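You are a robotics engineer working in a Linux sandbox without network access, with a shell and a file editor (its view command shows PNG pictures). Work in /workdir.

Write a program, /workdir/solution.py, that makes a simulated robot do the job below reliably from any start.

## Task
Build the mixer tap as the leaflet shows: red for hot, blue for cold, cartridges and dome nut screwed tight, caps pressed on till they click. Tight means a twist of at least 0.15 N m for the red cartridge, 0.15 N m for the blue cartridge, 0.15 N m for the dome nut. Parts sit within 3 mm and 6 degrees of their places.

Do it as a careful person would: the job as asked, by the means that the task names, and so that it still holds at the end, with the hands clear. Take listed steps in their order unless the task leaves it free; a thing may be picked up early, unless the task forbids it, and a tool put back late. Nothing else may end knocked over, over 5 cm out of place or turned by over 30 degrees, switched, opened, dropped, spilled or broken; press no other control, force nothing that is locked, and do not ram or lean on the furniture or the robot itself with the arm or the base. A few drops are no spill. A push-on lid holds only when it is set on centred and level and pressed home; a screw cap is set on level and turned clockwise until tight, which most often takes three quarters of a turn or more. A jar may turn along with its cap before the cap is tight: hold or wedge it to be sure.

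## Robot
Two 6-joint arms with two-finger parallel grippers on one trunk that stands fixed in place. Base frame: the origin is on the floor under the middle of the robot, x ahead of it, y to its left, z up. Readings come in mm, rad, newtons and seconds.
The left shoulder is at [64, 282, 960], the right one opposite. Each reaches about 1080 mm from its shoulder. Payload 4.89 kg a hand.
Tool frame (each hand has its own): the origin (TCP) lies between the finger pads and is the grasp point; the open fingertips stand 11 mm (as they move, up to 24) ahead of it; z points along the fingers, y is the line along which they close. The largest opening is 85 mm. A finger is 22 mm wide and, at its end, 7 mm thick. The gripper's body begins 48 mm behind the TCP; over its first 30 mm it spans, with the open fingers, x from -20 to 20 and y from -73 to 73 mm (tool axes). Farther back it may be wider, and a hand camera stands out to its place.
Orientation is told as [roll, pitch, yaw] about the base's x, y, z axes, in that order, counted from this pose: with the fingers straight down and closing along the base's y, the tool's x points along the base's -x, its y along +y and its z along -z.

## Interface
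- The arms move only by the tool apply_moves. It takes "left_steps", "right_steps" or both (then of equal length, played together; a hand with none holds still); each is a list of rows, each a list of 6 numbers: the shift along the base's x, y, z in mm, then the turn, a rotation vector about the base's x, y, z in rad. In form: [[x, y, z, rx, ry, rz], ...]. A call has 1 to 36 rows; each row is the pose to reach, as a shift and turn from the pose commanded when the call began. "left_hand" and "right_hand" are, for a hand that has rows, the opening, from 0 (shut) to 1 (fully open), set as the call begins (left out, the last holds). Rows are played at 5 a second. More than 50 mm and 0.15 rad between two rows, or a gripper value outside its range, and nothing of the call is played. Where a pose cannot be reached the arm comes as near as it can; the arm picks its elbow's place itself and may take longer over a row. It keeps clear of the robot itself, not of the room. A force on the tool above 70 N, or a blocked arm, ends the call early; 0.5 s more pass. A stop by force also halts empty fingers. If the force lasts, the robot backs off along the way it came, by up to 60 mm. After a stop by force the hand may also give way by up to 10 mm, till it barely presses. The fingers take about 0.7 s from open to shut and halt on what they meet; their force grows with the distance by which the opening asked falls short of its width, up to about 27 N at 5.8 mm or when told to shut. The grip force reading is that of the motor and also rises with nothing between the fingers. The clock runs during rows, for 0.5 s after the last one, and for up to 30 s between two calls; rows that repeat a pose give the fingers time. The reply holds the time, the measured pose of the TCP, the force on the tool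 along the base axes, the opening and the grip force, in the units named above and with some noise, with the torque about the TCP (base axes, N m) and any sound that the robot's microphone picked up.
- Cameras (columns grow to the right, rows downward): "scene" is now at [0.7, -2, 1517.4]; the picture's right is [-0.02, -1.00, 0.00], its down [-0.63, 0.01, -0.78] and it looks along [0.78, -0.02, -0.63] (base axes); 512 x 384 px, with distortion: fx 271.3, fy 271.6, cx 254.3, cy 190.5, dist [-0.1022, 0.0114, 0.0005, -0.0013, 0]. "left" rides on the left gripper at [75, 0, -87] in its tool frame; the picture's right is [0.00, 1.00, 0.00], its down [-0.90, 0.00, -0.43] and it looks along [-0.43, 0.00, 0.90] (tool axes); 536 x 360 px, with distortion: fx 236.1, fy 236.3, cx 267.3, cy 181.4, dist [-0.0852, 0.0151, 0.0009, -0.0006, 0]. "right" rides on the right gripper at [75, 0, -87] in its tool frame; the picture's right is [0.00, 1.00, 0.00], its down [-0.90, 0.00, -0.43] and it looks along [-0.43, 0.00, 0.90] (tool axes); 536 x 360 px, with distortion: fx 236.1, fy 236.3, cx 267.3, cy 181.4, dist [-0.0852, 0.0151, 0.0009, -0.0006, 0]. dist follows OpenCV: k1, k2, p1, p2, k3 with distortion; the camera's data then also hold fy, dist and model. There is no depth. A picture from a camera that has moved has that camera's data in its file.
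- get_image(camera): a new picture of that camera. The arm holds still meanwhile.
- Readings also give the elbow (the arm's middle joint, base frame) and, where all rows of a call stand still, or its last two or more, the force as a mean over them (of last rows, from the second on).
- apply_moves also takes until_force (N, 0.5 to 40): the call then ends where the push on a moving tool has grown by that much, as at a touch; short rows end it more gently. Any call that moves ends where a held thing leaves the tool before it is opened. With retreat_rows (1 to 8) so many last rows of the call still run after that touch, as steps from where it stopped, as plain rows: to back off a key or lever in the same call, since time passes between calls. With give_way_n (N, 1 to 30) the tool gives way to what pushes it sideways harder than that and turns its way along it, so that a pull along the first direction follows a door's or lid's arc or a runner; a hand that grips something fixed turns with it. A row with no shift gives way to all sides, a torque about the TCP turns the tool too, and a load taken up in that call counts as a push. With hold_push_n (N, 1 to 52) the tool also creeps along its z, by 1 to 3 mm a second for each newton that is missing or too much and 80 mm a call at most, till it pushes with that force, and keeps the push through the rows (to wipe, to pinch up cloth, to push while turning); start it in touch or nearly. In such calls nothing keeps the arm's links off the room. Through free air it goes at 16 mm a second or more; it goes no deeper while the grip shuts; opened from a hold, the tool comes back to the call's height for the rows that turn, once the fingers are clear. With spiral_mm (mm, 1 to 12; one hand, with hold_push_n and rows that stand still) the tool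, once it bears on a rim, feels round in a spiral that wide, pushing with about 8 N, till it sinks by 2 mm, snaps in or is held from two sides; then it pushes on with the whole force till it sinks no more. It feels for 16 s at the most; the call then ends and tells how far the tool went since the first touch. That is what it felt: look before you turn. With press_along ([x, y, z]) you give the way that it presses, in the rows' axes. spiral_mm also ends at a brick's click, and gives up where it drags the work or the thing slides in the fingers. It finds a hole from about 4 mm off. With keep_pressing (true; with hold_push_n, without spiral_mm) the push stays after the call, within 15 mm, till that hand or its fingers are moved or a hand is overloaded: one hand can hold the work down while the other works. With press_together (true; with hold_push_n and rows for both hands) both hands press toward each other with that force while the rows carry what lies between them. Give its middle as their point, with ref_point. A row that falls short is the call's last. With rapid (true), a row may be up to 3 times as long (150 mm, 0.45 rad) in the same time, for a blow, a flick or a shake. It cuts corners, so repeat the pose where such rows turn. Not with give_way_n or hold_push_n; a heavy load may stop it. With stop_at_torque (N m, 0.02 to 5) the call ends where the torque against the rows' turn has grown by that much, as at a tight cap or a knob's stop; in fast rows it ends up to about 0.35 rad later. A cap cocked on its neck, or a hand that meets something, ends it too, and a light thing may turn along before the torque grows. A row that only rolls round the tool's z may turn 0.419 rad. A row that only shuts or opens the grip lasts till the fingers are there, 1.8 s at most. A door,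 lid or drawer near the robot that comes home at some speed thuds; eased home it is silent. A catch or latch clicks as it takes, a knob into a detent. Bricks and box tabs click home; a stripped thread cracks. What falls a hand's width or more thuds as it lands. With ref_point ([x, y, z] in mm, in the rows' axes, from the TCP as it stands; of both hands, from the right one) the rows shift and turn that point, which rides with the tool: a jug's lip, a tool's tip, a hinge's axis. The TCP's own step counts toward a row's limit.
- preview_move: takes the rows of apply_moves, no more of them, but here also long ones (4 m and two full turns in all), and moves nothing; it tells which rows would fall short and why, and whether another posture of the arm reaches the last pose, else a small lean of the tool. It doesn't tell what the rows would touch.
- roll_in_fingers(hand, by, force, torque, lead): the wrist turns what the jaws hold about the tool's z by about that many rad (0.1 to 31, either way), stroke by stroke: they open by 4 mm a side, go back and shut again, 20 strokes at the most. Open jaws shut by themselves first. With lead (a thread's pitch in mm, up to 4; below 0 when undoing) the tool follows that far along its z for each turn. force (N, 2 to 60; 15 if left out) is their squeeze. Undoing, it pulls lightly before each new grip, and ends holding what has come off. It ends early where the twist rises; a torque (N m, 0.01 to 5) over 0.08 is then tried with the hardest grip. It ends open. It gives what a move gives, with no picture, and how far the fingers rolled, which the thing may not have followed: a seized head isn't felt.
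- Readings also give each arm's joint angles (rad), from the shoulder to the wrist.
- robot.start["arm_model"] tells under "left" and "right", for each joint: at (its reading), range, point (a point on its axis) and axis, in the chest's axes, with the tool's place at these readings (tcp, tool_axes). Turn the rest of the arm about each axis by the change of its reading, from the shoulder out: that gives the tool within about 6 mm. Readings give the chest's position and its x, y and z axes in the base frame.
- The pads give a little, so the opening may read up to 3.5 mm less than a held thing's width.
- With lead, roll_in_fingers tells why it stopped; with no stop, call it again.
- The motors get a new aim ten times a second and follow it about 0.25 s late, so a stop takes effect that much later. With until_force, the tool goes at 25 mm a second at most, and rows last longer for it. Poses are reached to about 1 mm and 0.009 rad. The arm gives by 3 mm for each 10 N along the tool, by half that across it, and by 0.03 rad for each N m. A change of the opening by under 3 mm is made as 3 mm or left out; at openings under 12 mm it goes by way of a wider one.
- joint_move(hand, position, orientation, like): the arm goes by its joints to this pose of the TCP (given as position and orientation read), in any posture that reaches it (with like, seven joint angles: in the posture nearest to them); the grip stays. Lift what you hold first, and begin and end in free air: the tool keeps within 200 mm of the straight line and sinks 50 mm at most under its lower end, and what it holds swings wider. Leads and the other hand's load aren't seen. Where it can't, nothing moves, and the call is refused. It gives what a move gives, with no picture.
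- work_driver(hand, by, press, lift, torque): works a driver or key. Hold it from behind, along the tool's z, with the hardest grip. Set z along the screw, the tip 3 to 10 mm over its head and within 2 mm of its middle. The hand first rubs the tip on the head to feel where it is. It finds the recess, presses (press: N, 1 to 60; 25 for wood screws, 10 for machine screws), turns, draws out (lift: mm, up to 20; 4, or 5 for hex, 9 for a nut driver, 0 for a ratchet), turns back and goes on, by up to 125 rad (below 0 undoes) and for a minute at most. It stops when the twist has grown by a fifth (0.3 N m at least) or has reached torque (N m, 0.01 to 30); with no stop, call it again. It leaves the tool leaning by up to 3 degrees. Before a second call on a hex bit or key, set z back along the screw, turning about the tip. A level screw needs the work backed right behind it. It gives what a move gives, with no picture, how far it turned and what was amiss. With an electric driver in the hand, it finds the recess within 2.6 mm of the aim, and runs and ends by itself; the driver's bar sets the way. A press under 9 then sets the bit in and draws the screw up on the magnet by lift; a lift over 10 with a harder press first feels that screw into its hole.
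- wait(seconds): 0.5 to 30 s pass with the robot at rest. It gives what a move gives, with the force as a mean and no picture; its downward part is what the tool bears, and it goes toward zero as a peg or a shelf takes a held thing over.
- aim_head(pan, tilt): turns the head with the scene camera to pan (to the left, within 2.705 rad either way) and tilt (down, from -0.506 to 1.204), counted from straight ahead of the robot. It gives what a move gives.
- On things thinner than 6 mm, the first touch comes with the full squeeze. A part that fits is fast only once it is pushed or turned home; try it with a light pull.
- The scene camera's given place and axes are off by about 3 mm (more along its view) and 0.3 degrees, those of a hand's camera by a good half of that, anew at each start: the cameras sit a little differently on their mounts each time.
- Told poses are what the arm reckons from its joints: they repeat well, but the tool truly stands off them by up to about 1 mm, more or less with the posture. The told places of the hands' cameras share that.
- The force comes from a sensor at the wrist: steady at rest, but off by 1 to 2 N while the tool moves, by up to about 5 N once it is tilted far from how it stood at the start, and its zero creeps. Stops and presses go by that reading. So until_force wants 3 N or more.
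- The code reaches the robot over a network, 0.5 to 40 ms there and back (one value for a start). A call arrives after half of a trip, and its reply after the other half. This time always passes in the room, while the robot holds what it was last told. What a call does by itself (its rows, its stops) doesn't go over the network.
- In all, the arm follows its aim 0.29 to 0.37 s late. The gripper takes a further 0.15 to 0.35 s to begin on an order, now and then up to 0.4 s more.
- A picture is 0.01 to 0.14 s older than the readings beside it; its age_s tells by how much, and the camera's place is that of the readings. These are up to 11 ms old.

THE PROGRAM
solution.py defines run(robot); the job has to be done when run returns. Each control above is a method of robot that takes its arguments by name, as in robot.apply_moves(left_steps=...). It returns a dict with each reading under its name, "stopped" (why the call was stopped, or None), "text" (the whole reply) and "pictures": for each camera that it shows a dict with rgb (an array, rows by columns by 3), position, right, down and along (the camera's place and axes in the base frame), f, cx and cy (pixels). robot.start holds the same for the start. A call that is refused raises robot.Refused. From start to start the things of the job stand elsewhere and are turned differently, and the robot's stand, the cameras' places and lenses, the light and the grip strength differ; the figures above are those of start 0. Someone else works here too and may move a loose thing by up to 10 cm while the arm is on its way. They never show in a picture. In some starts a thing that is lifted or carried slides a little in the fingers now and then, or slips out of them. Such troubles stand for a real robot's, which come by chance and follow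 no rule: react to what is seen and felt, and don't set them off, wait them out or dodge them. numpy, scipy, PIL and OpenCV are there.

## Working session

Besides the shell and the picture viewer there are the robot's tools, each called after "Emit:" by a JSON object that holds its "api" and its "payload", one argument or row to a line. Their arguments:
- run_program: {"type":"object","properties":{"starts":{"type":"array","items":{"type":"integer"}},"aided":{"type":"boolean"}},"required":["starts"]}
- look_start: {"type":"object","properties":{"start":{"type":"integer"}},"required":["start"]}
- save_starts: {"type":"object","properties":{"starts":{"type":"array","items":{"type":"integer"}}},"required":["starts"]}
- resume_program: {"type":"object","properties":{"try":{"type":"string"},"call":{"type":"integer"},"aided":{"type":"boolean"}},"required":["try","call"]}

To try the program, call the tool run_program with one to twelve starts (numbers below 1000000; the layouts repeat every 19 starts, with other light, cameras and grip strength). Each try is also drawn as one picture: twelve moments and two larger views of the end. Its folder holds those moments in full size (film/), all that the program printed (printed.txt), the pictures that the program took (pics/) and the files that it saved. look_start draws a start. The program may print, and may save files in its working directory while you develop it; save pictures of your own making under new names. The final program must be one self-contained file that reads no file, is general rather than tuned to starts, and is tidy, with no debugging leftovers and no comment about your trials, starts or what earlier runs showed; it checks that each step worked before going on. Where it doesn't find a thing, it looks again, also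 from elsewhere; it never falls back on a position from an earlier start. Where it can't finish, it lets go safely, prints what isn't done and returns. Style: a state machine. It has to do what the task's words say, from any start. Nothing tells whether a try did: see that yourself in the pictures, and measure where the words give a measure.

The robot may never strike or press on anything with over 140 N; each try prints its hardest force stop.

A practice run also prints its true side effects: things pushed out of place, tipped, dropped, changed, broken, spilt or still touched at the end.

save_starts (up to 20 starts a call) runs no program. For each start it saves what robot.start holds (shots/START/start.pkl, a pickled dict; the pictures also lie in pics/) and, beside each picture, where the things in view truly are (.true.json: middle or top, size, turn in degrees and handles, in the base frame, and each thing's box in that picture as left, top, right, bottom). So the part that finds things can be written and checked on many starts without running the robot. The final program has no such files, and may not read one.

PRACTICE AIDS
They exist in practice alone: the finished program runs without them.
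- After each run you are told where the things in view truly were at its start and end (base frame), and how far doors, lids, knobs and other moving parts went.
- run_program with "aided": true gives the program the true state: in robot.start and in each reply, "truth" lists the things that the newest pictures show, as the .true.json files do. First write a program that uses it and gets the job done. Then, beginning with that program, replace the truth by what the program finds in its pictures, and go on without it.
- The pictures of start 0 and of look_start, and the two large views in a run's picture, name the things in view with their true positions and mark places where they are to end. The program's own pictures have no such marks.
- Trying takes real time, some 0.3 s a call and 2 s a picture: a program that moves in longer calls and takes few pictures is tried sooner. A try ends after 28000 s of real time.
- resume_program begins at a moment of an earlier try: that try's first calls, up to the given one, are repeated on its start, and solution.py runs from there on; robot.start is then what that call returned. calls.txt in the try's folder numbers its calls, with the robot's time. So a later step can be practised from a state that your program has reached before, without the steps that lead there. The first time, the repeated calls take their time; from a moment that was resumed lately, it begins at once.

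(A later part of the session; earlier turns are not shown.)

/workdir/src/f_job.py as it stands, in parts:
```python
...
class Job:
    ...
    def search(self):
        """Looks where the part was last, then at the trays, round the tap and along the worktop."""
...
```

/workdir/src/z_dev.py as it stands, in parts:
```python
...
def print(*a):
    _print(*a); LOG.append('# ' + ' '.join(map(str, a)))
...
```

Emit:
{"api": "run_program", "payload": {
  "starts": [20,21,22,23,24,25,26,27,28,29],
  "aided": true
}}

```text
start 20: the program ran to its end; ended at 334 s after 145 calls; force stops 0; side effects: mixer seal hot is still touched; picture: runs/016_start20/film.png
truly, at the start (base frame, mm): mixer body middle [756.0, -18.0, 912.0], turned -95.0 degrees; rubber seal middle [675.0, -195.0, 868.0], turned 180.0 degrees; chrome cover middle [695.0, 320.0, 878.0], turned -180.0 degrees; tap handle middle [785.0, 320.0, 875.0], turned -180.0 degrees; glide ring middle [735.0, -200.0, 874.0], turned -180.0 degrees; rubber seal middle [675.0, -250.0, 868.0], turned 180.0 degrees; chrome cover middle [695.0, 160.0, 878.0], turned -180.0 degrees; tap handle middle [785.0, 160.0, 875.0], turned -180.0 degrees; glide ring middle [735.0, -270.0, 874.0], turned -180.0 degrees; swivel spout middle [795.0, -299.0, 899.0], turned 180.0 degrees; red cartridge middle [785.0, 240.0, 897.0], turned 180.0 degrees; red handle cap middle [675.0, -365.0, 870.0], turned -180.0 degrees; blue cartridge middle [695.0, 240.0, 897.0], turned 180.0 degrees; blue handle cap middle [675.0, -310.0, 870.0], turned 180.0 degrees; dome nut middle [735.0, -340.0, 875.0], turned -180.0 degrees; green tray middle [740.0, 240.0, 866.0], turned -90.0 degrees
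truly, at the end (base frame, mm): mixer body middle [756.0, -18.0, 912.0], turned -95.0 degrees; rubber seal middle [449.0, 420.0, 1097.0], turned -135.0 degrees; chrome cover middle [695.0, 320.0, 878.0], turned -180.0 degrees; tap handle middle [785.0, 320.0, 875.0], turned -180.0 degrees; glide ring middle [735.0, -200.0, 874.0], turned -180.0 degrees; chrome cover middle [695.0, 160.0, 878.0], turned -180.0 degrees; tap handle middle [785.0, 160.0, 875.0], turned -180.0 degrees; glide ring middle [735.0, -270.0, 874.0], turned -180.0 degrees; swivel spout middle [795.0, -299.0, 899.0], turned 180.0 degrees; red cartridge middle [785.0, 240.0, 897.0], turned 180.0 degrees; red handle cap middle [675.0, -365.0, 870.0], turned -180.0 degrees; blue cartridge middle [695.0, 240.0, 897.0], turned 180.0 degrees; blue handle cap middle [675.0, -310.0, 870.0], turned -180.0 degrees; dome nut middle [735.0, -340.0, 875.0], turned -180.0 degrees; kitchen scale tare button middle [664.0, 425.0, 879.0], slid to -0.0 (shut 0.0, open 2.0); kitchen scale middle [750.0, 480.0, 869.0], turned -90.0 degrees
truly, parts that move: kitchen scale tare button slides from 0 (shut) to 2 (open) mm: -0 at the start, -0 to -0 on the way, -0 at the end
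Step 1, rubber seal: it slipped out of the fingers
Step 2, rubber seal: it can't be found
Not done: rubber seal, red cartridge, blue cartridge, chrome cover, chrome cover, tap handle, tap handle, red handle cap, blue handle cap, glide ring, swivel spout, glide ring, dome nut

start 21: the program ran to its end; ended at 1180 s after 487 calls; force stops 0; side effects: none; picture: runs/016_start21/film.png
truly, at the start (base frame, mm): mixer body middle [676.0, -74.0, 912.0], turned -175.0 degrees; rubber seal middle [616.0, -236.0, 868.0], turned 179.0 degrees; chrome cover middle [637.0, 281.0, 878.0], turned -180.0 degrees; tap handle middle [727.0, 282.0, 875.0], turned -180.0 degrees; glide ring middle [675.0, -243.0, 874.0], turned 179.0 degrees; rubber seal middle [614.0, -291.0, 868.0], turned 179.0 degrees; chrome cover middle [638.0, 121.0, 878.0], turned -180.0 degrees; tap handle middle [728.0, 122.0, 875.0], turned -180.0 degrees; glide ring middle [674.0, -313.0, 874.0], turned 179.0 degrees; swivel spout middle [733.0, -343.0, 899.0], turned 179.0 degrees; red cartridge middle [727.0, 202.0, 897.0], turned -180.0 degrees; red handle cap middle [611.0, -406.0, 870.0], turned 179.0 degrees; blue cartridge middle [637.0, 201.0, 897.0], turned -180.0 degrees; blue handle cap middle [613.0, -351.0, 870.0], turned 179.0 degrees; dome nut middle [672.0, -383.0, 875.0], turned 179.0 degrees; teal tray middle [678.0, -323.0, 881.0], turned -91.0 degrees
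truly, at the end (base frame, mm): mixer body middle [676.0, -75.0, 912.0], turned -176.0 degrees; chrome cover middle [604.0, -116.0, 924.0], turned 150.0 degrees; tap handle middle [604.0, -116.0, 949.0], turned 140.0 degrees; glide ring middle [679.0, -110.0, 909.0], turned -163.0 degrees; chrome cover middle [754.0, -104.0, 924.0], turned 165.0 degrees; tap handle middle [754.0, -104.0, 949.0], turned 139.0 degrees; glide ring middle [679.0, -110.0, 950.0], turned -101.0 degrees; swivel spout middle [675.0, -43.0, 944.0], turned -176.0 degrees; red handle cap middle [754.0, -104.0, 967.0], turned -155.0 degrees; blue cartridge middle [604.0, -115.0, 936.0], turned 177.0 degrees; blue handle cap middle [604.0, -115.0, 967.0], turned -149.0 degrees; dome nut middle [679.0, -109.0, 964.0], turned -146.0 degrees; kitchen scale middle [700.0, 430.0, 869.0], turned -90.0 degrees; teal tray middle [678.0, -323.0, 881.0], turned -91.0 degrees; potato middle [660.0, 640.0, 886.0], turned 180.0 degrees; green tray middle [682.0, 201.0, 866.0], turned -90.0 degrees
truly, parts that move: kitchen scale tare button slides from 0 (shut) to 2 (open) mm: -0 at the start, -0 to -0 on the way, -0 at the end
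The tap is built.

start 22: the program ran to its end; ended at 1007 s after 447 calls; force stops 0; side effects: mixer spout on the floor; picture: runs/016_start22/film.png
truly, at the start (base frame, mm): mixer body middle [756.0, 78.0, 912.0], turned -88.0 degrees; rubber seal middle [673.0, -98.0, 868.0], turned 178.0 degrees; chrome cover middle [688.0, 411.0, 878.0], turned -179.0 degrees; tap handle middle [778.0, 414.0, 875.0], turned -179.0 degrees; glide ring middle [733.0, -105.0, 874.0], turned 178.0 degrees; rubber seal middle [671.0, -153.0, 868.0], turned 178.0 degrees; chrome cover middle [692.0, 252.0, 878.0], turned -179.0 degrees; tap handle middle [782.0, 254.0, 875.0], turned -179.0 degrees; glide ring middle [730.0, -175.0, 874.0], turned 178.0 degrees; swivel spout middle [789.0, -207.0, 899.0], turned 178.0 degrees; red cartridge middle [780.0, 334.0, 897.0], turned -179.0 degrees; blue cartridge middle [690.0, 332.0, 897.0], turned -179.0 degrees; blue handle cap middle [668.0, -213.0, 870.0], turned 178.0 degrees; dome nut middle [727.0, -245.0, 875.0], turned 178.0 degrees; kitchen scale tare button middle [664.0, 525.0, 879.0], slid to -0.0 (shut 0.0, open 2.0); green tray middle [735.0, 333.0, 866.0], turned -89.0 degrees
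truly, at the end (base frame, mm): mixer body middle [756.0, 78.0, 912.0], turned -88.0 degrees; chrome cover middle [794.0, 6.0, 924.0], turned 141.0 degrees; tap handle middle [789.0, 155.0, 949.0], turned -179.0 degrees; glide ring middle [790.0, 80.0, 908.0], turned 156.0 degrees; chrome cover middle [789.0, 155.0, 924.0], turned 151.0 degrees; tap handle middle [794.0, 5.0, 949.0], turned -177.0 degrees; glide ring middle [730.0, -175.0, 874.0], turned 178.0 degrees; swivel spout middle [206.0, 165.0, 38.0], turned -16.0 degrees; blue handle cap middle [793.0, 5.0, 967.0], turned -155.0 degrees; dome nut middle [727.0, -245.0, 875.0], turned 178.0 degrees; kitchen scale tare button middle [664.0, 525.0, 879.0], slid to -0.0 (shut 0.0, open 2.0); green tray middle [735.0, 333.0, 866.0], turned -89.0 degrees; kitchen scale middle [750.0, 580.0, 869.0], turned -90.0 degrees
truly, parts that move: kitchen scale tare button slides from 0 (shut) to 2 (open) mm: -0 at the start, -0 to -0 on the way, -0 at the end; kettle switch turns from 0 (shut) to 14 (open) degrees: 0 at the start, 0 to 0 on the way, 0 at the end; kettle lid turns from 0 (shut) to 82 (open) degrees: -0 at the start, -0 to -0 on the way, -0 at the end
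Step 12, swivel spout: it is not where it was
Step 12, swivel spout: it slipped out of the fingers
Step 12, swivel spout: it can't be found
Not done: swivel spout, glide ring, dome nut

start 23: the program ran to its end; ended at 1216 s after 493 calls; force stops 0; side effects: none; picture: runs/016_start23/film.png
truly, at the start (base frame, mm): mixer body middle [751.0, -114.0, 912.0], turned -92.0 degrees; rubber seal middle [670.0, -309.0, 868.0], turned 178.0 degrees; chrome cover middle [695.0, 220.0, 878.0], turned 180.0 degrees; tap handle middle [785.0, 220.0, 875.0], turned 180.0 degrees; glide ring middle [730.0, -316.0, 874.0], turned 178.0 degrees; rubber seal middle [668.0, -364.0, 868.0], turned 178.0 degrees; chrome cover middle [695.0, 60.0, 878.0], turned 180.0 degrees; tap handle middle [785.0, 60.0, 875.0], turned 180.0 degrees; glide ring middle [728.0, -386.0, 874.0], turned 178.0 degrees; swivel spout middle [787.0, -417.0, 899.0], turned 178.0 degrees; red cartridge middle [785.0, 140.0, 897.0], turned 180.0 degrees; red handle cap middle [665.0, -479.0, 870.0], turned 178.0 degrees; blue cartridge middle [695.0, 140.0, 897.0], turned 180.0 degrees; blue handle cap middle [666.0, -424.0, 870.0], turned 178.0 degrees; dome nut middle [725.0, -456.0, 875.0], turned 178.0 degrees; kitchen scale tare button middle [664.0, 325.0, 879.0], slid to -0.0 (shut 0.0, open 2.0)
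truly, at the end (base frame, mm): mixer body middle [751.0, -112.0, 912.0], turned -91.0 degrees; chrome cover middle [784.0, -187.0, 924.0], turned 159.0 degrees; tap handle middle [789.0, -38.0, 949.0], turned 179.0 degrees; glide ring middle [787.0, -114.0, 909.0], turned -132.0 degrees; chrome cover middle [788.0, -39.0, 924.0], turned 169.0 degrees; tap handle middle [784.0, -188.0, 949.0], turned 133.0 degrees; glide ring middle [786.0, -113.0, 950.0], turned -160.0 degrees; swivel spout middle [720.0, -112.0, 944.0], turned -91.0 degrees; red cartridge middle [788.0, -38.0, 936.0], turned -164.0 degrees; red handle cap middle [788.0, -38.0, 967.0], turned -144.0 degrees; blue cartridge middle [784.0, -188.0, 936.0], turned 47.0 degrees; dome nut middle [786.0, -113.0, 964.0], turned -152.0 degrees; teal tray middle [732.0, -395.0, 881.0], turned -92.0 degrees; potato middle [710.0, 590.0, 886.0], turned 180.0 degrees; kitchen scale middle [750.0, 380.0, 869.0], turned -90.0 degrees
truly, parts that move: kitchen scale tare button slides from 0 (shut) to 2 (open) mm: -0 at the start, -0 to -0 on the way, -0 at the end; kettle switch turns from 0 (shut) to 14 (open) degrees: 0 at the start, 0 to 0 on the way, 0 at the end; top drawer slides from 0 (shut) to 515 (open) mm: -0 at the start, -0 to -0 on the way, -0 at the end
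Step 12, swivel spout: it did not go in
Step 12, swivel spout: it slipped out of the fingers
The tap is built.

start 24: the program ran to its end; ended at 1205 s after 511 calls; force stops 0; side effects: none; picture: runs/016_start24/film.png
truly, at the start (base frame, mm): mixer body middle [722.0, -67.0, 912.0], turned -88.0 degrees; rubber seal middle [666.0, -258.0, 868.0], turned -179.0 degrees; chrome cover middle [695.0, 270.0, 878.0], turned 180.0 degrees; tap handle middle [785.0, 270.0, 875.0], turned 180.0 degrees; glide ring middle [727.0, -262.0, 874.0], turned -179.0 degrees; rubber seal middle [667.0, -313.0, 868.0], turned -179.0 degrees; chrome cover middle [695.0, 110.0, 878.0], turned 180.0 degrees; tap handle middle [785.0, 110.0, 875.0], turned 180.0 degrees; glide ring middle [728.0, -332.0, 874.0], turned -179.0 degrees; swivel spout middle [788.0, -360.0, 899.0], turned -179.0 degrees; red cartridge middle [785.0, 190.0, 897.0], turned 180.0 degrees; red handle cap middle [669.0, -428.0, 870.0], turned -179.0 degrees; blue cartridge middle [695.0, 190.0, 897.0], turned 180.0 degrees; blue handle cap middle [668.0, -373.0, 870.0], turned -179.0 degrees; dome nut middle [729.0, -402.0, 875.0], turned -179.0 degrees; kitchen scale tare button middle [664.0, 375.0, 879.0], slid to -0.0 (shut 0.0, open 2.0)
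truly, at the end (base frame, mm): mixer body middle [722.0, -68.0, 912.0], turned -88.0 degrees; chrome cover middle [761.0, -141.0, 924.0], turned 140.0 degrees; tap handle middle [754.0, 8.0, 949.0], turned 136.0 degrees; glide ring middle [758.0, -66.0, 909.0], turned -117.0 degrees; chrome cover middle [755.0, 9.0, 924.0], turned -180.0 degrees; tap handle middle [760.0, -141.0, 949.0], turned -165.0 degrees; glide ring middle [758.0, -67.0, 950.0], turned -160.0 degrees; swivel spout middle [691.0, -69.0, 944.0], turned -88.0 degrees; red cartridge middle [754.0, 9.0, 936.0], turned -164.0 degrees; red handle cap middle [754.0, 9.0, 967.0], turned -145.0 degrees; blue handle cap middle [761.0, -141.0, 967.0], turned -156.0 degrees; dome nut middle [757.0, -66.0, 964.0], turned -149.0 degrees; kitchen scale middle [750.0, 430.0, 869.0], turned -90.0 degrees; teal tray middle [733.0, -342.0, 881.0], turned -89.0 degrees; potato middle [710.0, 640.0, 886.0], turned 180.0 degrees
truly, parts that move: kitchen scale tare button slides from 0 (shut) to 2 (open) mm: -0 at the start, -0 to -0 on the way, -0 at the end
Step 8, tap handle: it did not go in
Step 12, swivel spout: it is not there on a closer look
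The tap is built.

start 25: the program ran to its end; ended at 844 s after 369 calls; force stops 0; side effects: none; picture: runs/016_start25/film.png
truly, at the start (base frame, mm): mixer body middle [752.0, -9.0, 912.0], turned -89.0 degrees; rubber seal middle [675.0, -196.0, 868.0], turned 180.0 degrees; chrome cover middle [685.0, 323.0, 878.0], turned 179.0 degrees; tap handle middle [775.0, 322.0, 875.0], turned 179.0 degrees; glide ring middle [735.0, -201.0, 874.0], turned 180.0 degrees; rubber seal middle [675.0, -251.0, 868.0], turned 180.0 degrees; chrome cover middle [683.0, 163.0, 878.0], turned 179.0 degrees; tap handle middle [773.0, 162.0, 875.0], turned 179.0 degrees; glide ring middle [735.0, -271.0, 874.0], turned 180.0 degrees; swivel spout middle [794.0, -300.0, 899.0], turned 180.0 degrees; red cartridge middle [774.0, 242.0, 897.0], turned 179.0 degrees; red handle cap middle [674.0, -366.0, 870.0], turned 180.0 degrees; blue cartridge middle [684.0, 243.0, 897.0], turned 179.0 degrees; blue handle cap middle [674.0, -311.0, 870.0], turned 180.0 degrees; dome nut middle [734.0, -341.0, 875.0], turned 180.0 degrees; teal tray middle [739.0, -281.0, 881.0], turned -90.0 degrees
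truly, at the end (base frame, mm): mixer body middle [752.0, -9.0, 912.0], turned -89.0 degrees; chrome cover middle [786.0, 66.0, 924.0], turned 149.0 degrees; tap handle middle [786.0, 66.0, 949.0], turned -179.0 degrees; glide ring middle [735.0, -201.0, 874.0], turned 180.0 degrees; chrome cover middle [788.0, -83.0, 924.0], turned 179.0 degrees; tap handle middle [773.0, 162.0, 875.0], turned 179.0 degrees; glide ring middle [735.0, -271.0, 874.0], turned 180.0 degrees; swivel spout middle [794.0, -300.0, 899.0], turned 180.0 degrees; red cartridge middle [786.0, 66.0, 936.0], turned -165.0 degrees; red handle cap middle [674.0, -366.0, 870.0], turned 180.0 degrees; blue cartridge middle [788.0, -84.0, 936.0], turned 174.0 degrees; blue handle cap middle [674.0, -311.0, 870.0], turned 180.0 degrees; dome nut middle [734.0, -341.0, 875.0], turned 180.0 degrees; kitchen scale tare button middle [664.0, 425.0, 879.0], slid to -0.0 (shut 0.0, open 2.0); kitchen scale middle [750.0, 480.0, 869.0], turned -90.0 degrees; teal tray middle [739.0, -281.0, 881.0], turned -90.0 degrees
truly, parts that move: kitchen scale tare button slides from 0 (shut) to 2 (open) mm: -0 at the start, -0 to -0 on the way, -0 at the end; kettle switch turns from 0 (shut) to 14 (open) degrees: 0 at the start, 0 to 0 on the way, 0 at the end
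Step 8, tap handle: it is not there on a closer look
Step 8, tap handle: it is not there on a closer look
Step 8, tap handle: it is not there on a closer look
Step 8, tap handle: it can't be found
Not done: tap handle, red handle cap, blue handle cap, glide ring, swivel spout, glide ring, dome nut

start 26: the program ran to its end; ended at 727 s after 296 calls; force stops 0; side effects: none; picture: runs/016_start26/film.png
truly, at the start (base frame, mm): mixer body middle [656.0, -205.0, 912.0], turned 2.0 degrees; rubber seal middle [625.0, -345.0, 868.0], turned 180.0 degrees; chrome cover middle [645.0, 170.0, 878.0], turned -180.0 degrees; tap handle middle [735.0, 170.0, 875.0], turned -180.0 degrees; glide ring middle [685.0, -350.0, 874.0], turned -180.0 degrees; rubber seal middle [625.0, -400.0, 868.0], turned 180.0 degrees; chrome cover middle [645.0, 10.0, 878.0], turned -180.0 degrees; tap handle middle [735.0, 10.0, 875.0], turned -180.0 degrees; glide ring middle [685.0, -420.0, 874.0], turned -180.0 degrees; swivel spout middle [745.0, -449.0, 899.0], turned 180.0 degrees; red cartridge middle [735.0, 90.0, 897.0], turned 180.0 degrees; red handle cap middle [625.0, -515.0, 870.0], turned -180.0 degrees; blue cartridge middle [645.0, 90.0, 897.0], turned 180.0 degrees; blue handle cap middle [625.0, -460.0, 870.0], turned 180.0 degrees; dome nut middle [685.0, -490.0, 875.0], turned -180.0 degrees; kitchen scale tare button middle [614.0, 275.0, 879.0], slid to -0.0 (shut 0.0, open 2.0)
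truly, at the end (base frame, mm): mixer body middle [656.0, -204.0, 912.0], turned 2.0 degrees; chrome cover middle [579.0, -171.0, 924.0], turned 150.0 degrees; tap handle middle [735.0, 170.0, 875.0], turned -180.0 degrees; glide ring middle [685.0, -350.0, 874.0], turned 180.0 degrees; chrome cover middle [614.0, 4.0, 885.0], turned 90.0 degrees; tap handle middle [737.0, 11.0, 875.0], turned -178.0 degrees; glide ring middle [685.0, -420.0, 874.0], turned 180.0 degrees; swivel spout middle [745.0, -449.0, 899.0], turned 180.0 degrees; red cartridge middle [580.0, -172.0, 936.0], turned 165.0 degrees; red handle cap middle [625.0, -515.0, 870.0], turned 180.0 degrees; blue cartridge middle [729.0, -166.0, 936.0], turned 166.0 degrees; blue handle cap middle [625.0, -460.0, 870.0], turned 180.0 degrees; dome nut middle [685.0, -490.0, 875.0], turned 180.0 degrees; kitchen scale tare button middle [614.0, 275.0, 879.0], slid to -0.0 (shut 0.0, open 2.0); potato middle [660.0, 540.0, 886.0], turned -180.0 degrees; teal tray middle [690.0, -430.0, 881.0], turned -90.0 degrees
truly, parts that move: kitchen scale tare button slides from 0 (shut) to 2 (open) mm: -0 at the start, -0 to -0 on the way, -0 at the end
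Step 5, chrome cover: it slipped out of the fingers
Step 5, chrome cover: it is not on the tap
Step 6, chrome cover: it can't be found
Not done: chrome cover, tap handle, tap handle, red handle cap, blue handle cap, glide ring, swivel spout, glide ring, dome nut

start 27: the program ran to its end; ended at 403 s after 180 calls; force stops 0; side effects: none; picture: runs/016_start27/film.png
truly, at the start (base frame, mm): mixer body middle [657.0, 3.0, 912.0], turned -2.0 degrees; rubber seal middle [619.0, -169.0, 868.0], turned 179.0 degrees; chrome cover middle [632.0, 351.0, 878.0], turned -179.0 degrees; tap handle middle [722.0, 353.0, 875.0], turned -179.0 degrees; glide ring middle [679.0, -175.0, 874.0], turned 179.0 degrees; rubber seal middle [618.0, -224.0, 868.0], turned 179.0 degrees; chrome cover middle [635.0, 191.0, 878.0], turned -179.0 degrees; tap handle middle [725.0, 193.0, 875.0], turned -179.0 degrees; glide ring middle [678.0, -245.0, 874.0], turned 179.0 degrees; swivel spout middle [738.0, -274.0, 899.0], turned 179.0 degrees; red cartridge middle [723.0, 273.0, 897.0], turned -179.0 degrees; red handle cap middle [617.0, -339.0, 870.0], turned 179.0 degrees; blue cartridge middle [633.0, 271.0, 897.0], turned -179.0 degrees; blue handle cap middle [618.0, -284.0, 870.0], turned 179.0 degrees; dome nut middle [678.0, -315.0, 875.0], turned 179.0 degrees; teal tray middle [683.0, -255.0, 881.0], turned -91.0 degrees
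truly, at the end (base frame, mm): mixer body middle [657.0, 3.0, 912.0], turned -2.0 degrees; rubber seal middle [583.0, 41.0, 898.0], turned -168.0 degrees; chrome cover middle [632.0, 351.0, 878.0], turned -179.0 degrees; tap handle middle [722.0, 353.0, 875.0], turned -179.0 degrees; glide ring middle [679.0, -175.0, 874.0], turned 179.0 degrees; rubber seal middle [607.0, -251.0, 868.0], turned -178.0 degrees; chrome cover middle [635.0, 191.0, 878.0], turned -179.0 degrees; tap handle middle [725.0, 193.0, 875.0], turned -179.0 degrees; glide ring middle [678.0, -245.0, 874.0], turned 179.0 degrees; swivel spout middle [738.0, -274.0, 899.0], turned 179.0 degrees; red cartridge middle [723.0, 273.0, 897.0], turned -179.0 degrees; red handle cap middle [617.0, -339.0, 870.0], turned 179.0 degrees; blue cartridge middle [633.0, 271.0, 897.0], turned -179.0 degrees; blue handle cap middle [618.0, -284.0, 870.0], turned 179.0 degrees; dome nut middle [678.0, -315.0, 875.0], turned 179.0 degrees; kitchen scale tare button middle [614.0, 475.0, 879.0], slid to -0.0 (shut 0.0, open 2.0)
truly, parts that move: kitchen scale tare button slides from 0 (shut) to 2 (open) mm: -0 at the start, -0 to -0 on the way, -0 at the end
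Step 2, rubber seal: it is not there on a closer look
Step 2, rubber seal: the fingers met something on the way down
Step 2, rubber seal: the fingers met something on the way down
Step 2, rubber seal: no hand can take it
Step 2, rubber seal: the fingers met something on the way down
Step 2, rubber seal: it can't be found
Not done: rubber seal, red cartridge, blue cartridge, chrome cover, chrome cover, tap handle, tap handle, red handle cap, blue handle cap, glide ring, swivel spout, glide ring, dome nut

start 28: the program ran to its end; ended at 335 s after 153 calls; force stops 0; side effects: mixer seal cold is still touched; picture: runs/016_start28/film.png
truly, at the start (base frame, mm): mixer body middle [707.0, 18.0, 912.0], turned -88.0 degrees; rubber seal middle [624.0, -148.0, 868.0], turned 179.0 degrees; chrome cover middle [634.0, 366.0, 878.0], turned 179.0 degrees; tap handle middle [724.0, 365.0, 875.0], turned 179.0 degrees; glide ring middle [684.0, -154.0, 874.0], turned 179.0 degrees; rubber seal middle [623.0, -203.0, 868.0], turned 179.0 degrees; chrome cover middle [632.0, 206.0, 878.0], turned 179.0 degrees; tap handle middle [722.0, 205.0, 875.0], turned 179.0 degrees; glide ring middle [683.0, -224.0, 874.0], turned 179.0 degrees; swivel spout middle [742.0, -254.0, 899.0], turned 179.0 degrees; red cartridge middle [723.0, 285.0, 897.0], turned 179.0 degrees; red handle cap middle [621.0, -318.0, 870.0], turned 179.0 degrees; blue cartridge middle [633.0, 286.0, 897.0], turned 179.0 degrees; blue handle cap middle [622.0, -263.0, 870.0], turned 179.0 degrees; dome nut middle [682.0, -294.0, 875.0], turned 179.0 degrees; green tray middle [678.0, 285.0, 866.0], turned -91.0 degrees
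truly, at the end (base frame, mm): mixer body middle [707.0, 18.0, 912.0], turned -88.0 degrees; chrome cover middle [634.0, 366.0, 878.0], turned 179.0 degrees; tap handle middle [724.0, 365.0, 875.0], turned 179.0 degrees; glide ring middle [684.0, -154.0, 874.0], turned 179.0 degrees; rubber seal middle [450.0, -420.0, 1097.0], turned 172.0 degrees; chrome cover middle [632.0, 206.0, 878.0], turned 179.0 degrees; tap handle middle [722.0, 205.0, 875.0], turned 179.0 degrees; glide ring middle [683.0, -224.0, 874.0], turned 179.0 degrees; swivel spout middle [742.0, -254.0, 899.0], turned 179.0 degrees; red cartridge middle [723.0, 285.0, 897.0], turned 179.0 degrees; red handle cap middle [621.0, -318.0, 870.0], turned 179.0 degrees; blue cartridge middle [633.0, 286.0, 897.0], turned 179.0 degrees; blue handle cap middle [622.0, -263.0, 870.0], turned 179.0 degrees; dome nut middle [682.0, -294.0, 875.0], turned 179.0 degrees; kitchen scale tare button middle [614.0, 475.0, 879.0], slid to -0.0 (shut 0.0, open 2.0); green tray middle [678.0, 285.0, 866.0], turned -91.0 degrees
truly, parts that move: kitchen scale tare button slides from 0 (shut) to 2 (open) mm: -0 at the start, -0 to -0 on the way, -0 at the end
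Step 2, rubber seal: it slipped out of the fingers
Step 2, rubber seal: it can't be found
Not done: rubber seal, red cartridge, blue cartridge, chrome cover, chrome cover, tap handle, tap handle, red handle cap, blue handle cap, glide ring, swivel spout, glide ring, dome nut

start 29: the program ran to its end; ended at 717 s after 305 calls; force stops 0; side effects: none; picture: runs/016_start29/film.png
truly, at the start (base frame, mm): mixer body middle [743.0, -14.0, 912.0], turned -88.0 degrees; rubber seal middle [675.0, -195.0, 868.0], turned 180.0 degrees; chrome cover middle [695.0, 320.0, 878.0], turned -180.0 degrees; tap handle middle [785.0, 320.0, 875.0], turned -180.0 degrees; glide ring middle [735.0, -200.0, 874.0], turned -180.0 degrees; rubber seal middle [675.0, -250.0, 868.0], turned 180.0 degrees; chrome cover middle [695.0, 160.0, 878.0], turned -180.0 degrees; tap handle middle [785.0, 160.0, 875.0], turned -180.0 degrees; glide ring middle [735.0, -270.0, 874.0], turned -180.0 degrees; swivel spout middle [795.0, -299.0, 899.0], turned 180.0 degrees; red cartridge middle [785.0, 240.0, 897.0], turned 180.0 degrees; red handle cap middle [675.0, -365.0, 870.0], turned -180.0 degrees; blue cartridge middle [695.0, 240.0, 897.0], turned 180.0 degrees; blue handle cap middle [675.0, -310.0, 870.0], turned 180.0 degrees; dome nut middle [735.0, -340.0, 875.0], turned -180.0 degrees; teal tray middle [740.0, -280.0, 881.0], turned -90.0 degrees
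truly, at the end (base frame, mm): mixer body middle [743.0, -13.0, 912.0], turned -89.0 degrees; chrome cover middle [777.0, 63.0, 924.0], turned 150.0 degrees; tap handle middle [785.0, 320.0, 875.0], turned 180.0 degrees; glide ring middle [735.0, -200.0, 874.0], turned 180.0 degrees; chrome cover middle [780.0, -87.0, 924.0], turned -180.0 degrees; tap handle middle [785.0, 160.0, 875.0], turned 180.0 degrees; glide ring middle [735.0, -270.0, 874.0], turned 180.0 degrees; swivel spout middle [795.0, -299.0, 899.0], turned 180.0 degrees; red cartridge middle [776.0, 63.0, 936.0], turned -163.0 degrees; red handle cap middle [675.0, -365.0, 870.0], turned 180.0 degrees; blue cartridge middle [780.0, -87.0, 936.0], turned 128.0 degrees; blue handle cap middle [675.0, -310.0, 870.0], turned 180.0 degrees; dome nut middle [735.0, -340.0, 875.0], turned 180.0 degrees; kitchen scale tare button middle [664.0, 425.0, 879.0], slid to -0.0 (shut 0.0, open 2.0); kitchen scale middle [750.0, 480.0, 869.0], turned -90.0 degrees; teal tray middle [740.0, -280.0, 881.0], turned -90.0 degrees
truly, parts that move: kitchen scale tare button slides from 0 (shut) to 2 (open) mm: -0 at the start, -0 to -0 on the way, -0 at the end; kettle switch turns from 0 (shut) to 14 (open) degrees: 0 at the start, 0 to 0 on the way, 0 at the end
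Step 7, tap handle: it can't be found
Not done: tap handle, tap handle, red handle cap, blue handle cap, glide ring, swivel spout, glide ring, dome nut
```

```bash
cd /workdir && cat > lg.py <<'E'
import sys,re
# lg.py run pattern before after [nth]
run,pat,b,a=sys.argv[1],sys.argv[2],int(sys.argv[3]),int(sys.argv[4]); nth=int(sys.argv[5]) if sys.argv[5:] else 0
L=open(f'/workdir/runs/{run}/log.txt').read().split('\n')
i=[k for k,l in enumerate(L) if re.search(pat,l)][nth]
for l in L[max(0,i-b):i+a+1]:
    l=re.sub(r'-?0\.0(?=[,\]])','0',l); l=re.sub(r' T\[.*?\]','',l); l=l.replace("'",'').replace('the force on the tool changed by as much as was as','FORCE').replace(', ',',')
    l=re.sub(r'stopped in row (\d+) \(\w+ hand\):',r'STOP\1',l); l=re.sub(r'; the commanded.*?(?=\[|$)','',l)
    print(l[:190])
E
python lg.py 016_start20 slipped 9 12; echo; python lg.py 016_start28 slipped 6 8
```

```text
40 pic #13 rubber seal [675.0,-195.0,868.0] yaw 180.0 tilt 0 rel [ -2.5   0.9 145.3]
41 t90.1 l 2r [1.4,1.4,-0.1,0,0,0]  > [674.4,-192.6,1013.2] [0,0.001,-0.7] F[-0.7,0.4,0.3] w34.9  
42 t95.3 l 23r [1.0,-0.9,-105.1,0,0,0] {until_force: 6} > [674.6,-193.7,907.8] [0,0.001,-0.7] F[-0.9,0.5,0.8] w34.9  
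43 pic #14 rubber seal [675.0,-195.0,868.0] yaw 180.0 tilt 0 rel [-1.2 -0.7 39.8]
44 t96.5 l 2r [0,-0.6,-3.2,0,0,0]  > [674.7,-194.5,904.7] [0,0.001,-0.7] F[-0.9,0,0.2] w34.9  
   left yaw -0.70 tilt 0 foot [ 674.9 -194.5    4. ] 0.49
== grip 0 rubber seal
45 t98.1 l 5r [0,0,-14.3,0,0,0] {until_force: 6} > [674.8,-195.0,890.3] [0,0.001,-0.7] F[-0.8,0.8,0.4] w34.9  
46 t100.7 l 1r [0,0,0,0,0,0] {left_hand: 0.19} > [674.8,-195.0,890.7] [0,0.001,-0.7] F[-0.8,0.6,0.2] w20.2 STOP1 the held thing left the tool
# Step 1,rubber seal: it slipped out of the fingers
== recover 0 rubber seal
== locate 0 rubber seal
47 t105.3 l 20r [-224.8,615.0,229.4,0,0,0.7]  > [450.2,419.9,1119.6] [0.002,-0.003,0] F[-1.5,-0.1,0.6] w16.9  
48 t106.3 r 1r [] {pan: 0,tilt: 0.7} > [449.9,-419.8,1119.7] [0,0,0] F[-0.7,0.2,0] w0.0  
49 pic #15 rubber seal [450,420,1097.0] yaw -135.0 tilt 0 rel [ 0.3  0.1 22.6]
== calibrate 0 rubber seal
== survey 0 rubber seal
50 t109.5 l 10r [324.1,-178.8,-59.5,0,0,-0.2] {left_hand: 0.0} > [774.2,241.3,1060.1] [0,0.003,-0.211] F[-0.9,0.5,0.5] w14.0  
51 pic #16 rubber seal [774.0,241.0,1037.0] yaw -147.0 tilt 1 rel [ 0.1 -0.3 23.1]
52 t114.2 l 10r [-324.3,178.8,60,0,0,0.2]  > [449.6,419.9,1120.3] [-0.005,0,-0.003] F[-0.8,0.3,0] w14.0  
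53 t116.8 r 10r [324.6,145.0,-59.8,0,0,0.2] {right_hand: 0.0} > [774.2,-274.4,1059.6] [-0.004,-0.002,0.166] F[-0.7,0,-0.7] w0.0  
54 pic #17 rubber seal [675.0,-250,868.0] yaw -180.0 tilt 0 rel [ 94.2  41.2 191.2]

68 pic #19 rubber seal [623.0,-203.0,868.0] yaw 179.0 tilt 0 rel [ 1.1  0.6 40. ]
69 t139.2 r 2r [-0.2,0.2,-2.8,0,0,0]  > [624.2,-203.5,905.1] [0.002,0.003,0.175] F[-0.1,-0.5,0.1] w34.6  
   right yaw 0.17 tilt 0 foot [ 624.  -203.4    4. ] 0.60
== grip 1 rubber seal
70 t140.9 r 5r [0,0,-14.7,0,0,0] {until_force: 6} > [623.6,-203.5,890.5] [0.002,0.002,0.175] F[0.5,-0.6,0.1] w34.6  
71 t142.9 r 1r [0,0,0,0,0,0] {right_hand: 0.19} > [623.6,-203.5,890.8] [0.002,0.002,0.175] F[0.2,-0.7,0.3] w18.5 STOP1 the held thing left the tool
# Step 2,rubber seal: it slipped out of the fingers
== recover 1 rubber seal
== locate 1 rubber seal
72 t145.8 r 11r [-173.6,-216.5,229.1,0,0,-0.2]  > [450,-419.8,1119.8] [-0.003,0.002,0.001] F[0.2,-0.1,-0.2] w17.1  
73 t146.8 r 1r [] {pan: 0,tilt: 0.7} > [450,-419.7,1119.8] [-0.003,0.004,0.001] F[0.2,0,0] w17.1  
74 pic #20 rubber seal [450,-419.0,1097.0] yaw 175.0 tilt 0 rel [-0.   0.9 22.8]
== calibrate 1 rubber seal
== survey 1 rubber seal
75 t149.6 r 9r [269.1,191.9,-59.9,0,0,0.2] {right_hand: 0.0} > [719.2,-227.7,1059.6] [0.003,-0.002,0.236] F[0,-0.4,0.2] w13.6  
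```

```bash
cd /workdir && python lg.py 016_start22 slipped 10 1; echo; python lg.py 016_start23 "did not go in" 12 26 | grep -v ==; echo;  python lg.py 016_start26 slipped 7 1
```

```text
373 pic #63 swivel spout [789.0,-207.0,899.0] yaw 178.0 tilt 0 rel [ 1.  66.  34.9]
374 t841.4 r 2r [0.8,-0.4,-3.3,0,0,0]  > [779.6,-272.2,930.6] [-0.003,-0.242,-0.033] F[-0.2,0,-0.2] w50.8  
   right yaw 6.25 tilt 14 foot [ 785.1 -273.     4. ] 0.26
== grip 11 swivel spout
375 t843.3 r 6r [0,-0.1,-16.2,0,0,0] {until_force: 6} > [779.9,-272.3,914.0] [-0.003,-0.242,-0.033] F[-0.3,-0.3,-0.1] w50.8  
376 t844.7 r 1r [0,0,0,0,0,0] {right_hand: 0.0} > [779.9,-272.1,914.1] [-0.003,-0.242,-0.033] F[-0.3,0.4,0] w34.7  
377 t847.8 r 12r [-0.1,-0.1,40,0,0,0] {until_force: 8} > [780,-272.9,953.8] [0,-0.243,-0.033] F[-0.5,0,-2.8] w34.7  
== carry 11 swivel spout
378 t849.7 r 6r [0.4,-0.1,81.9,0,0,0]  > [780,-273.1,1035.7] [0,-0.243,-0.033] F[-0.4,0.3,-2.5] w34.7  
379 t853.0 r 19r [-74.0,173.7,-0.1,0,0,1.6]  > [706.2,-99.2,1036.0] [-0.003,-0.249,1.115] F[-0.7,0,-1.2] w0.0 STOP14 the held thing left the tool[heard: thud]
# Step 12,swivel spout: it slipped out of the fingers
== dropped 11 swivel spout

375 t884.5 r 6r [0,-0.5,82.6,0,0,0]  > [785.6,-481.9,1037.8] [0.004,-0.004,-0.039] F[0,-0.9,-2.1] w34.8  
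376 t888.8 r 18r [-79.7,184.2,0,0,0,1.6]  > [706.2,-297.6,1037.9] [-0.002,-0.003,1.534] F[0.1,-0.6,-1.7] w34.8  
377 t890.8 r 6r [-79.7,184.3,-0.1,0,0,0]  > [626.0,-112.9,1038.3] [0.002,0.002,1.541] F[0,-1.2,-1.7] w34.8  
378 pic #61 swivel spout [560,-112.0,1022.0] yaw -91.0 tilt 1 rel [ 1.  66.  16.4]
379 t892.5 r 5r [159.9,0.1,-0.1,0,0,0]  > [786.4,-113.3,1037.1] [0.002,0.002,1.541] F[0.1,-0.5,-1.8] w34.8  
380 t894.0 r 4r [-0.1,0,-10.9,0,0,0] {until_force: 5} > [786.3,-113.2,1027.0] [0.002,0.002,1.541] F[0.2,-0.6,-1.9] w34.8  
381 t902.0 r 35r [0,0,-52.3,0,0,0] {until_force: 5} > [786.1,-112.8,977.4] [0.004,0.002,1.541] F[-0.6,-0.7,3.4] w9.7 STOP35 FORCEked; the 
   [-0.3  0.2 14.7]
382 t908.8 r 4r [0,0,0,0,0,0] {hold_push_n: 10,spiral_mm: 4} > [785.9,-113.1,977.2] [-0.005,-0.01,1.541] F[-0.2,-0.7,0.6] w9.7 STOP4 it sank and bears again,or is held from two sides; the co
# Step 12,swivel spout: it did not go in
383 t909.9 r 5r [0,0,60.5,0,0,0]  > [786.1,-112.5,1033.1] [-0.002,-0.012,1.541] F[-0.4,-0.4,-0.4] w0.0 STOP4 the held thing left the tool
# Step 12,swivel spout: it slipped out of the fingers
384 t911.6 r 1r [0,0,0,0,0,0] {right_hand: 0.6} > [786.1,-112.6,1033.1] [0,-0.012,1.541] F[-0.1,-0.5,-0.3] w50.8  
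385 t912.7 r 2r [-39.9,-0.1,-4.2,0,0,0]  > [746.7,-113.3,1029.0] [0,-0.012,1.541] F[0.2,-0.5,0] w51.3  
386 pic #62 swivel spout [720,-112.0,944.0] yaw -91.0 tilt 2 rel [ 0.5 26.7 85. ]
387 t916.2 r 14r [40.1,0.3,-0.1,0,0,-1.5] {right_hand: 0.31} > [786.4,-112.8,1028.7] [-0.002,-0.003,0] F[-0.3,-0.4,0.1] w25.9  
388 t919.1 r 11r [0.2,-0.1,-48.3,0,0,0] {until_force: 5} > [786.3,-112.7,981.0] [-0.002,-0.003,0.002] F[-0.1,-0.5,0.4] w25.9  
389 t922.4 r 22r [0,0,-20.2,0,0,0] {until_force: 4} > [786.2,-112.5,971.1] [-0.002,-0.003,0.002] F[-0.1,-0.5,1.3] w25.9 STOP14 FORCEked; the 
390 t923.9 r 4r [0,0,57.8,0,0,0]  > [786.3,-112.6,1028.3] [-0.002,-0.003,0.002] F[0.2,-0.5,-0.3] w25.9  
   gauge 0.7
391 t925.5 r 5r [-21.9,12.9,34.6,0,0,0.4] {right_hand: 0.0} > [764.8,-99.9,1063.3] [0.008,0,0.408] F[0.4,-0.7,-0.5] w0.0  
392 pic #63 swivel spout [720,-112.0,944.0] yaw -91.0 tilt 2 rel [ 45.9   5.7 119.3]
393 t927.2 r 4r [-7.0,9.9,-0.2,0,0,0.4] {right_hand: 0.0} > [757.7,-89.9,1062.9] [0.002,0.003,0.805] F[0,-0.8,0.2] w0.0  
394 pic #64 swivel spout [720,-112.0,944.0] yaw -91.0 tilt 2 rel [ 41.7  11.6 119. ]
395 t929.9 r 9r [-29.3,-294.8,-34.0,0,0,-1.0] {right_hand: 0.6} > [728.2,-384.7,1029.0] [0,0.002,-0.173] F[0.2,-0.2,0] w50.8  
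396 pic #65 glide ring [728.0,-385.0,874.0] yaw 178.0 tilt 0 rel [ -0.2  -0.3 155. ]
397 t933.0 r 2r [0,0.7,0,0,0,0]  > [728.1,-383.7,1028.9] [0,0.002,-0.173] F[0.3,-0.1,0] w50.8  
398 t938.7 r 25r [0,-0.1,-117.3,0,0,0] {until_force: 6} > [728.3,-383.6,911.5] [0,0.002,-0.173] F[0.1,-0.7,0.3] w50.8  
399 pic #66 glide ring [728.0,-385.0,874.0] yaw 178.0 tilt 0 rel [-0.  -1.4 37.5]

== grip 4 chrome cover
189 t472.1 l 9r [-0.1,0,-29.0,0,0,0] {until_force: 6} > [645.6,9.1,892.8] [0.001,-0.002,-0.352] F[-0.6,0.2,0.6] w59.6  
190 t474.3 l 1r [0,0,0,0,0,0] {left_hand: 0.0} > [645.6,9.2,893.1] [0.003,-0.002,-0.352] F[-0.4,0.6,0.2] w42.4  
191 t475.9 l 5r [0,0,12.0,0,0,0] {until_force: 8} > [645.8,9.3,905.0] [0.003,-0.002,-0.352] F[0.3,0.6,-1.1] w42.4  
== carry 4 chrome cover
192 t478.0 l 7r [0.3,0.1,111.0,0,0,0]  > [645.4,9.0,1016.0] [0.003,-0.002,-0.352] F[-0.1,0,-1.3] w42.4  
193 t479.5 l 7r [-46.0,-259.7,-0.1,0,0,-0.3]  > [615.2,-164.9,1015.6] [0.006,0.002,-0.583] F[-0.7,0.1,0.2] w13.2 STOP5 the held thing left the tool[heard: thud]
# Step 5,chrome cover: it slipped out of the fingers
== dropped 4 chrome cover
```

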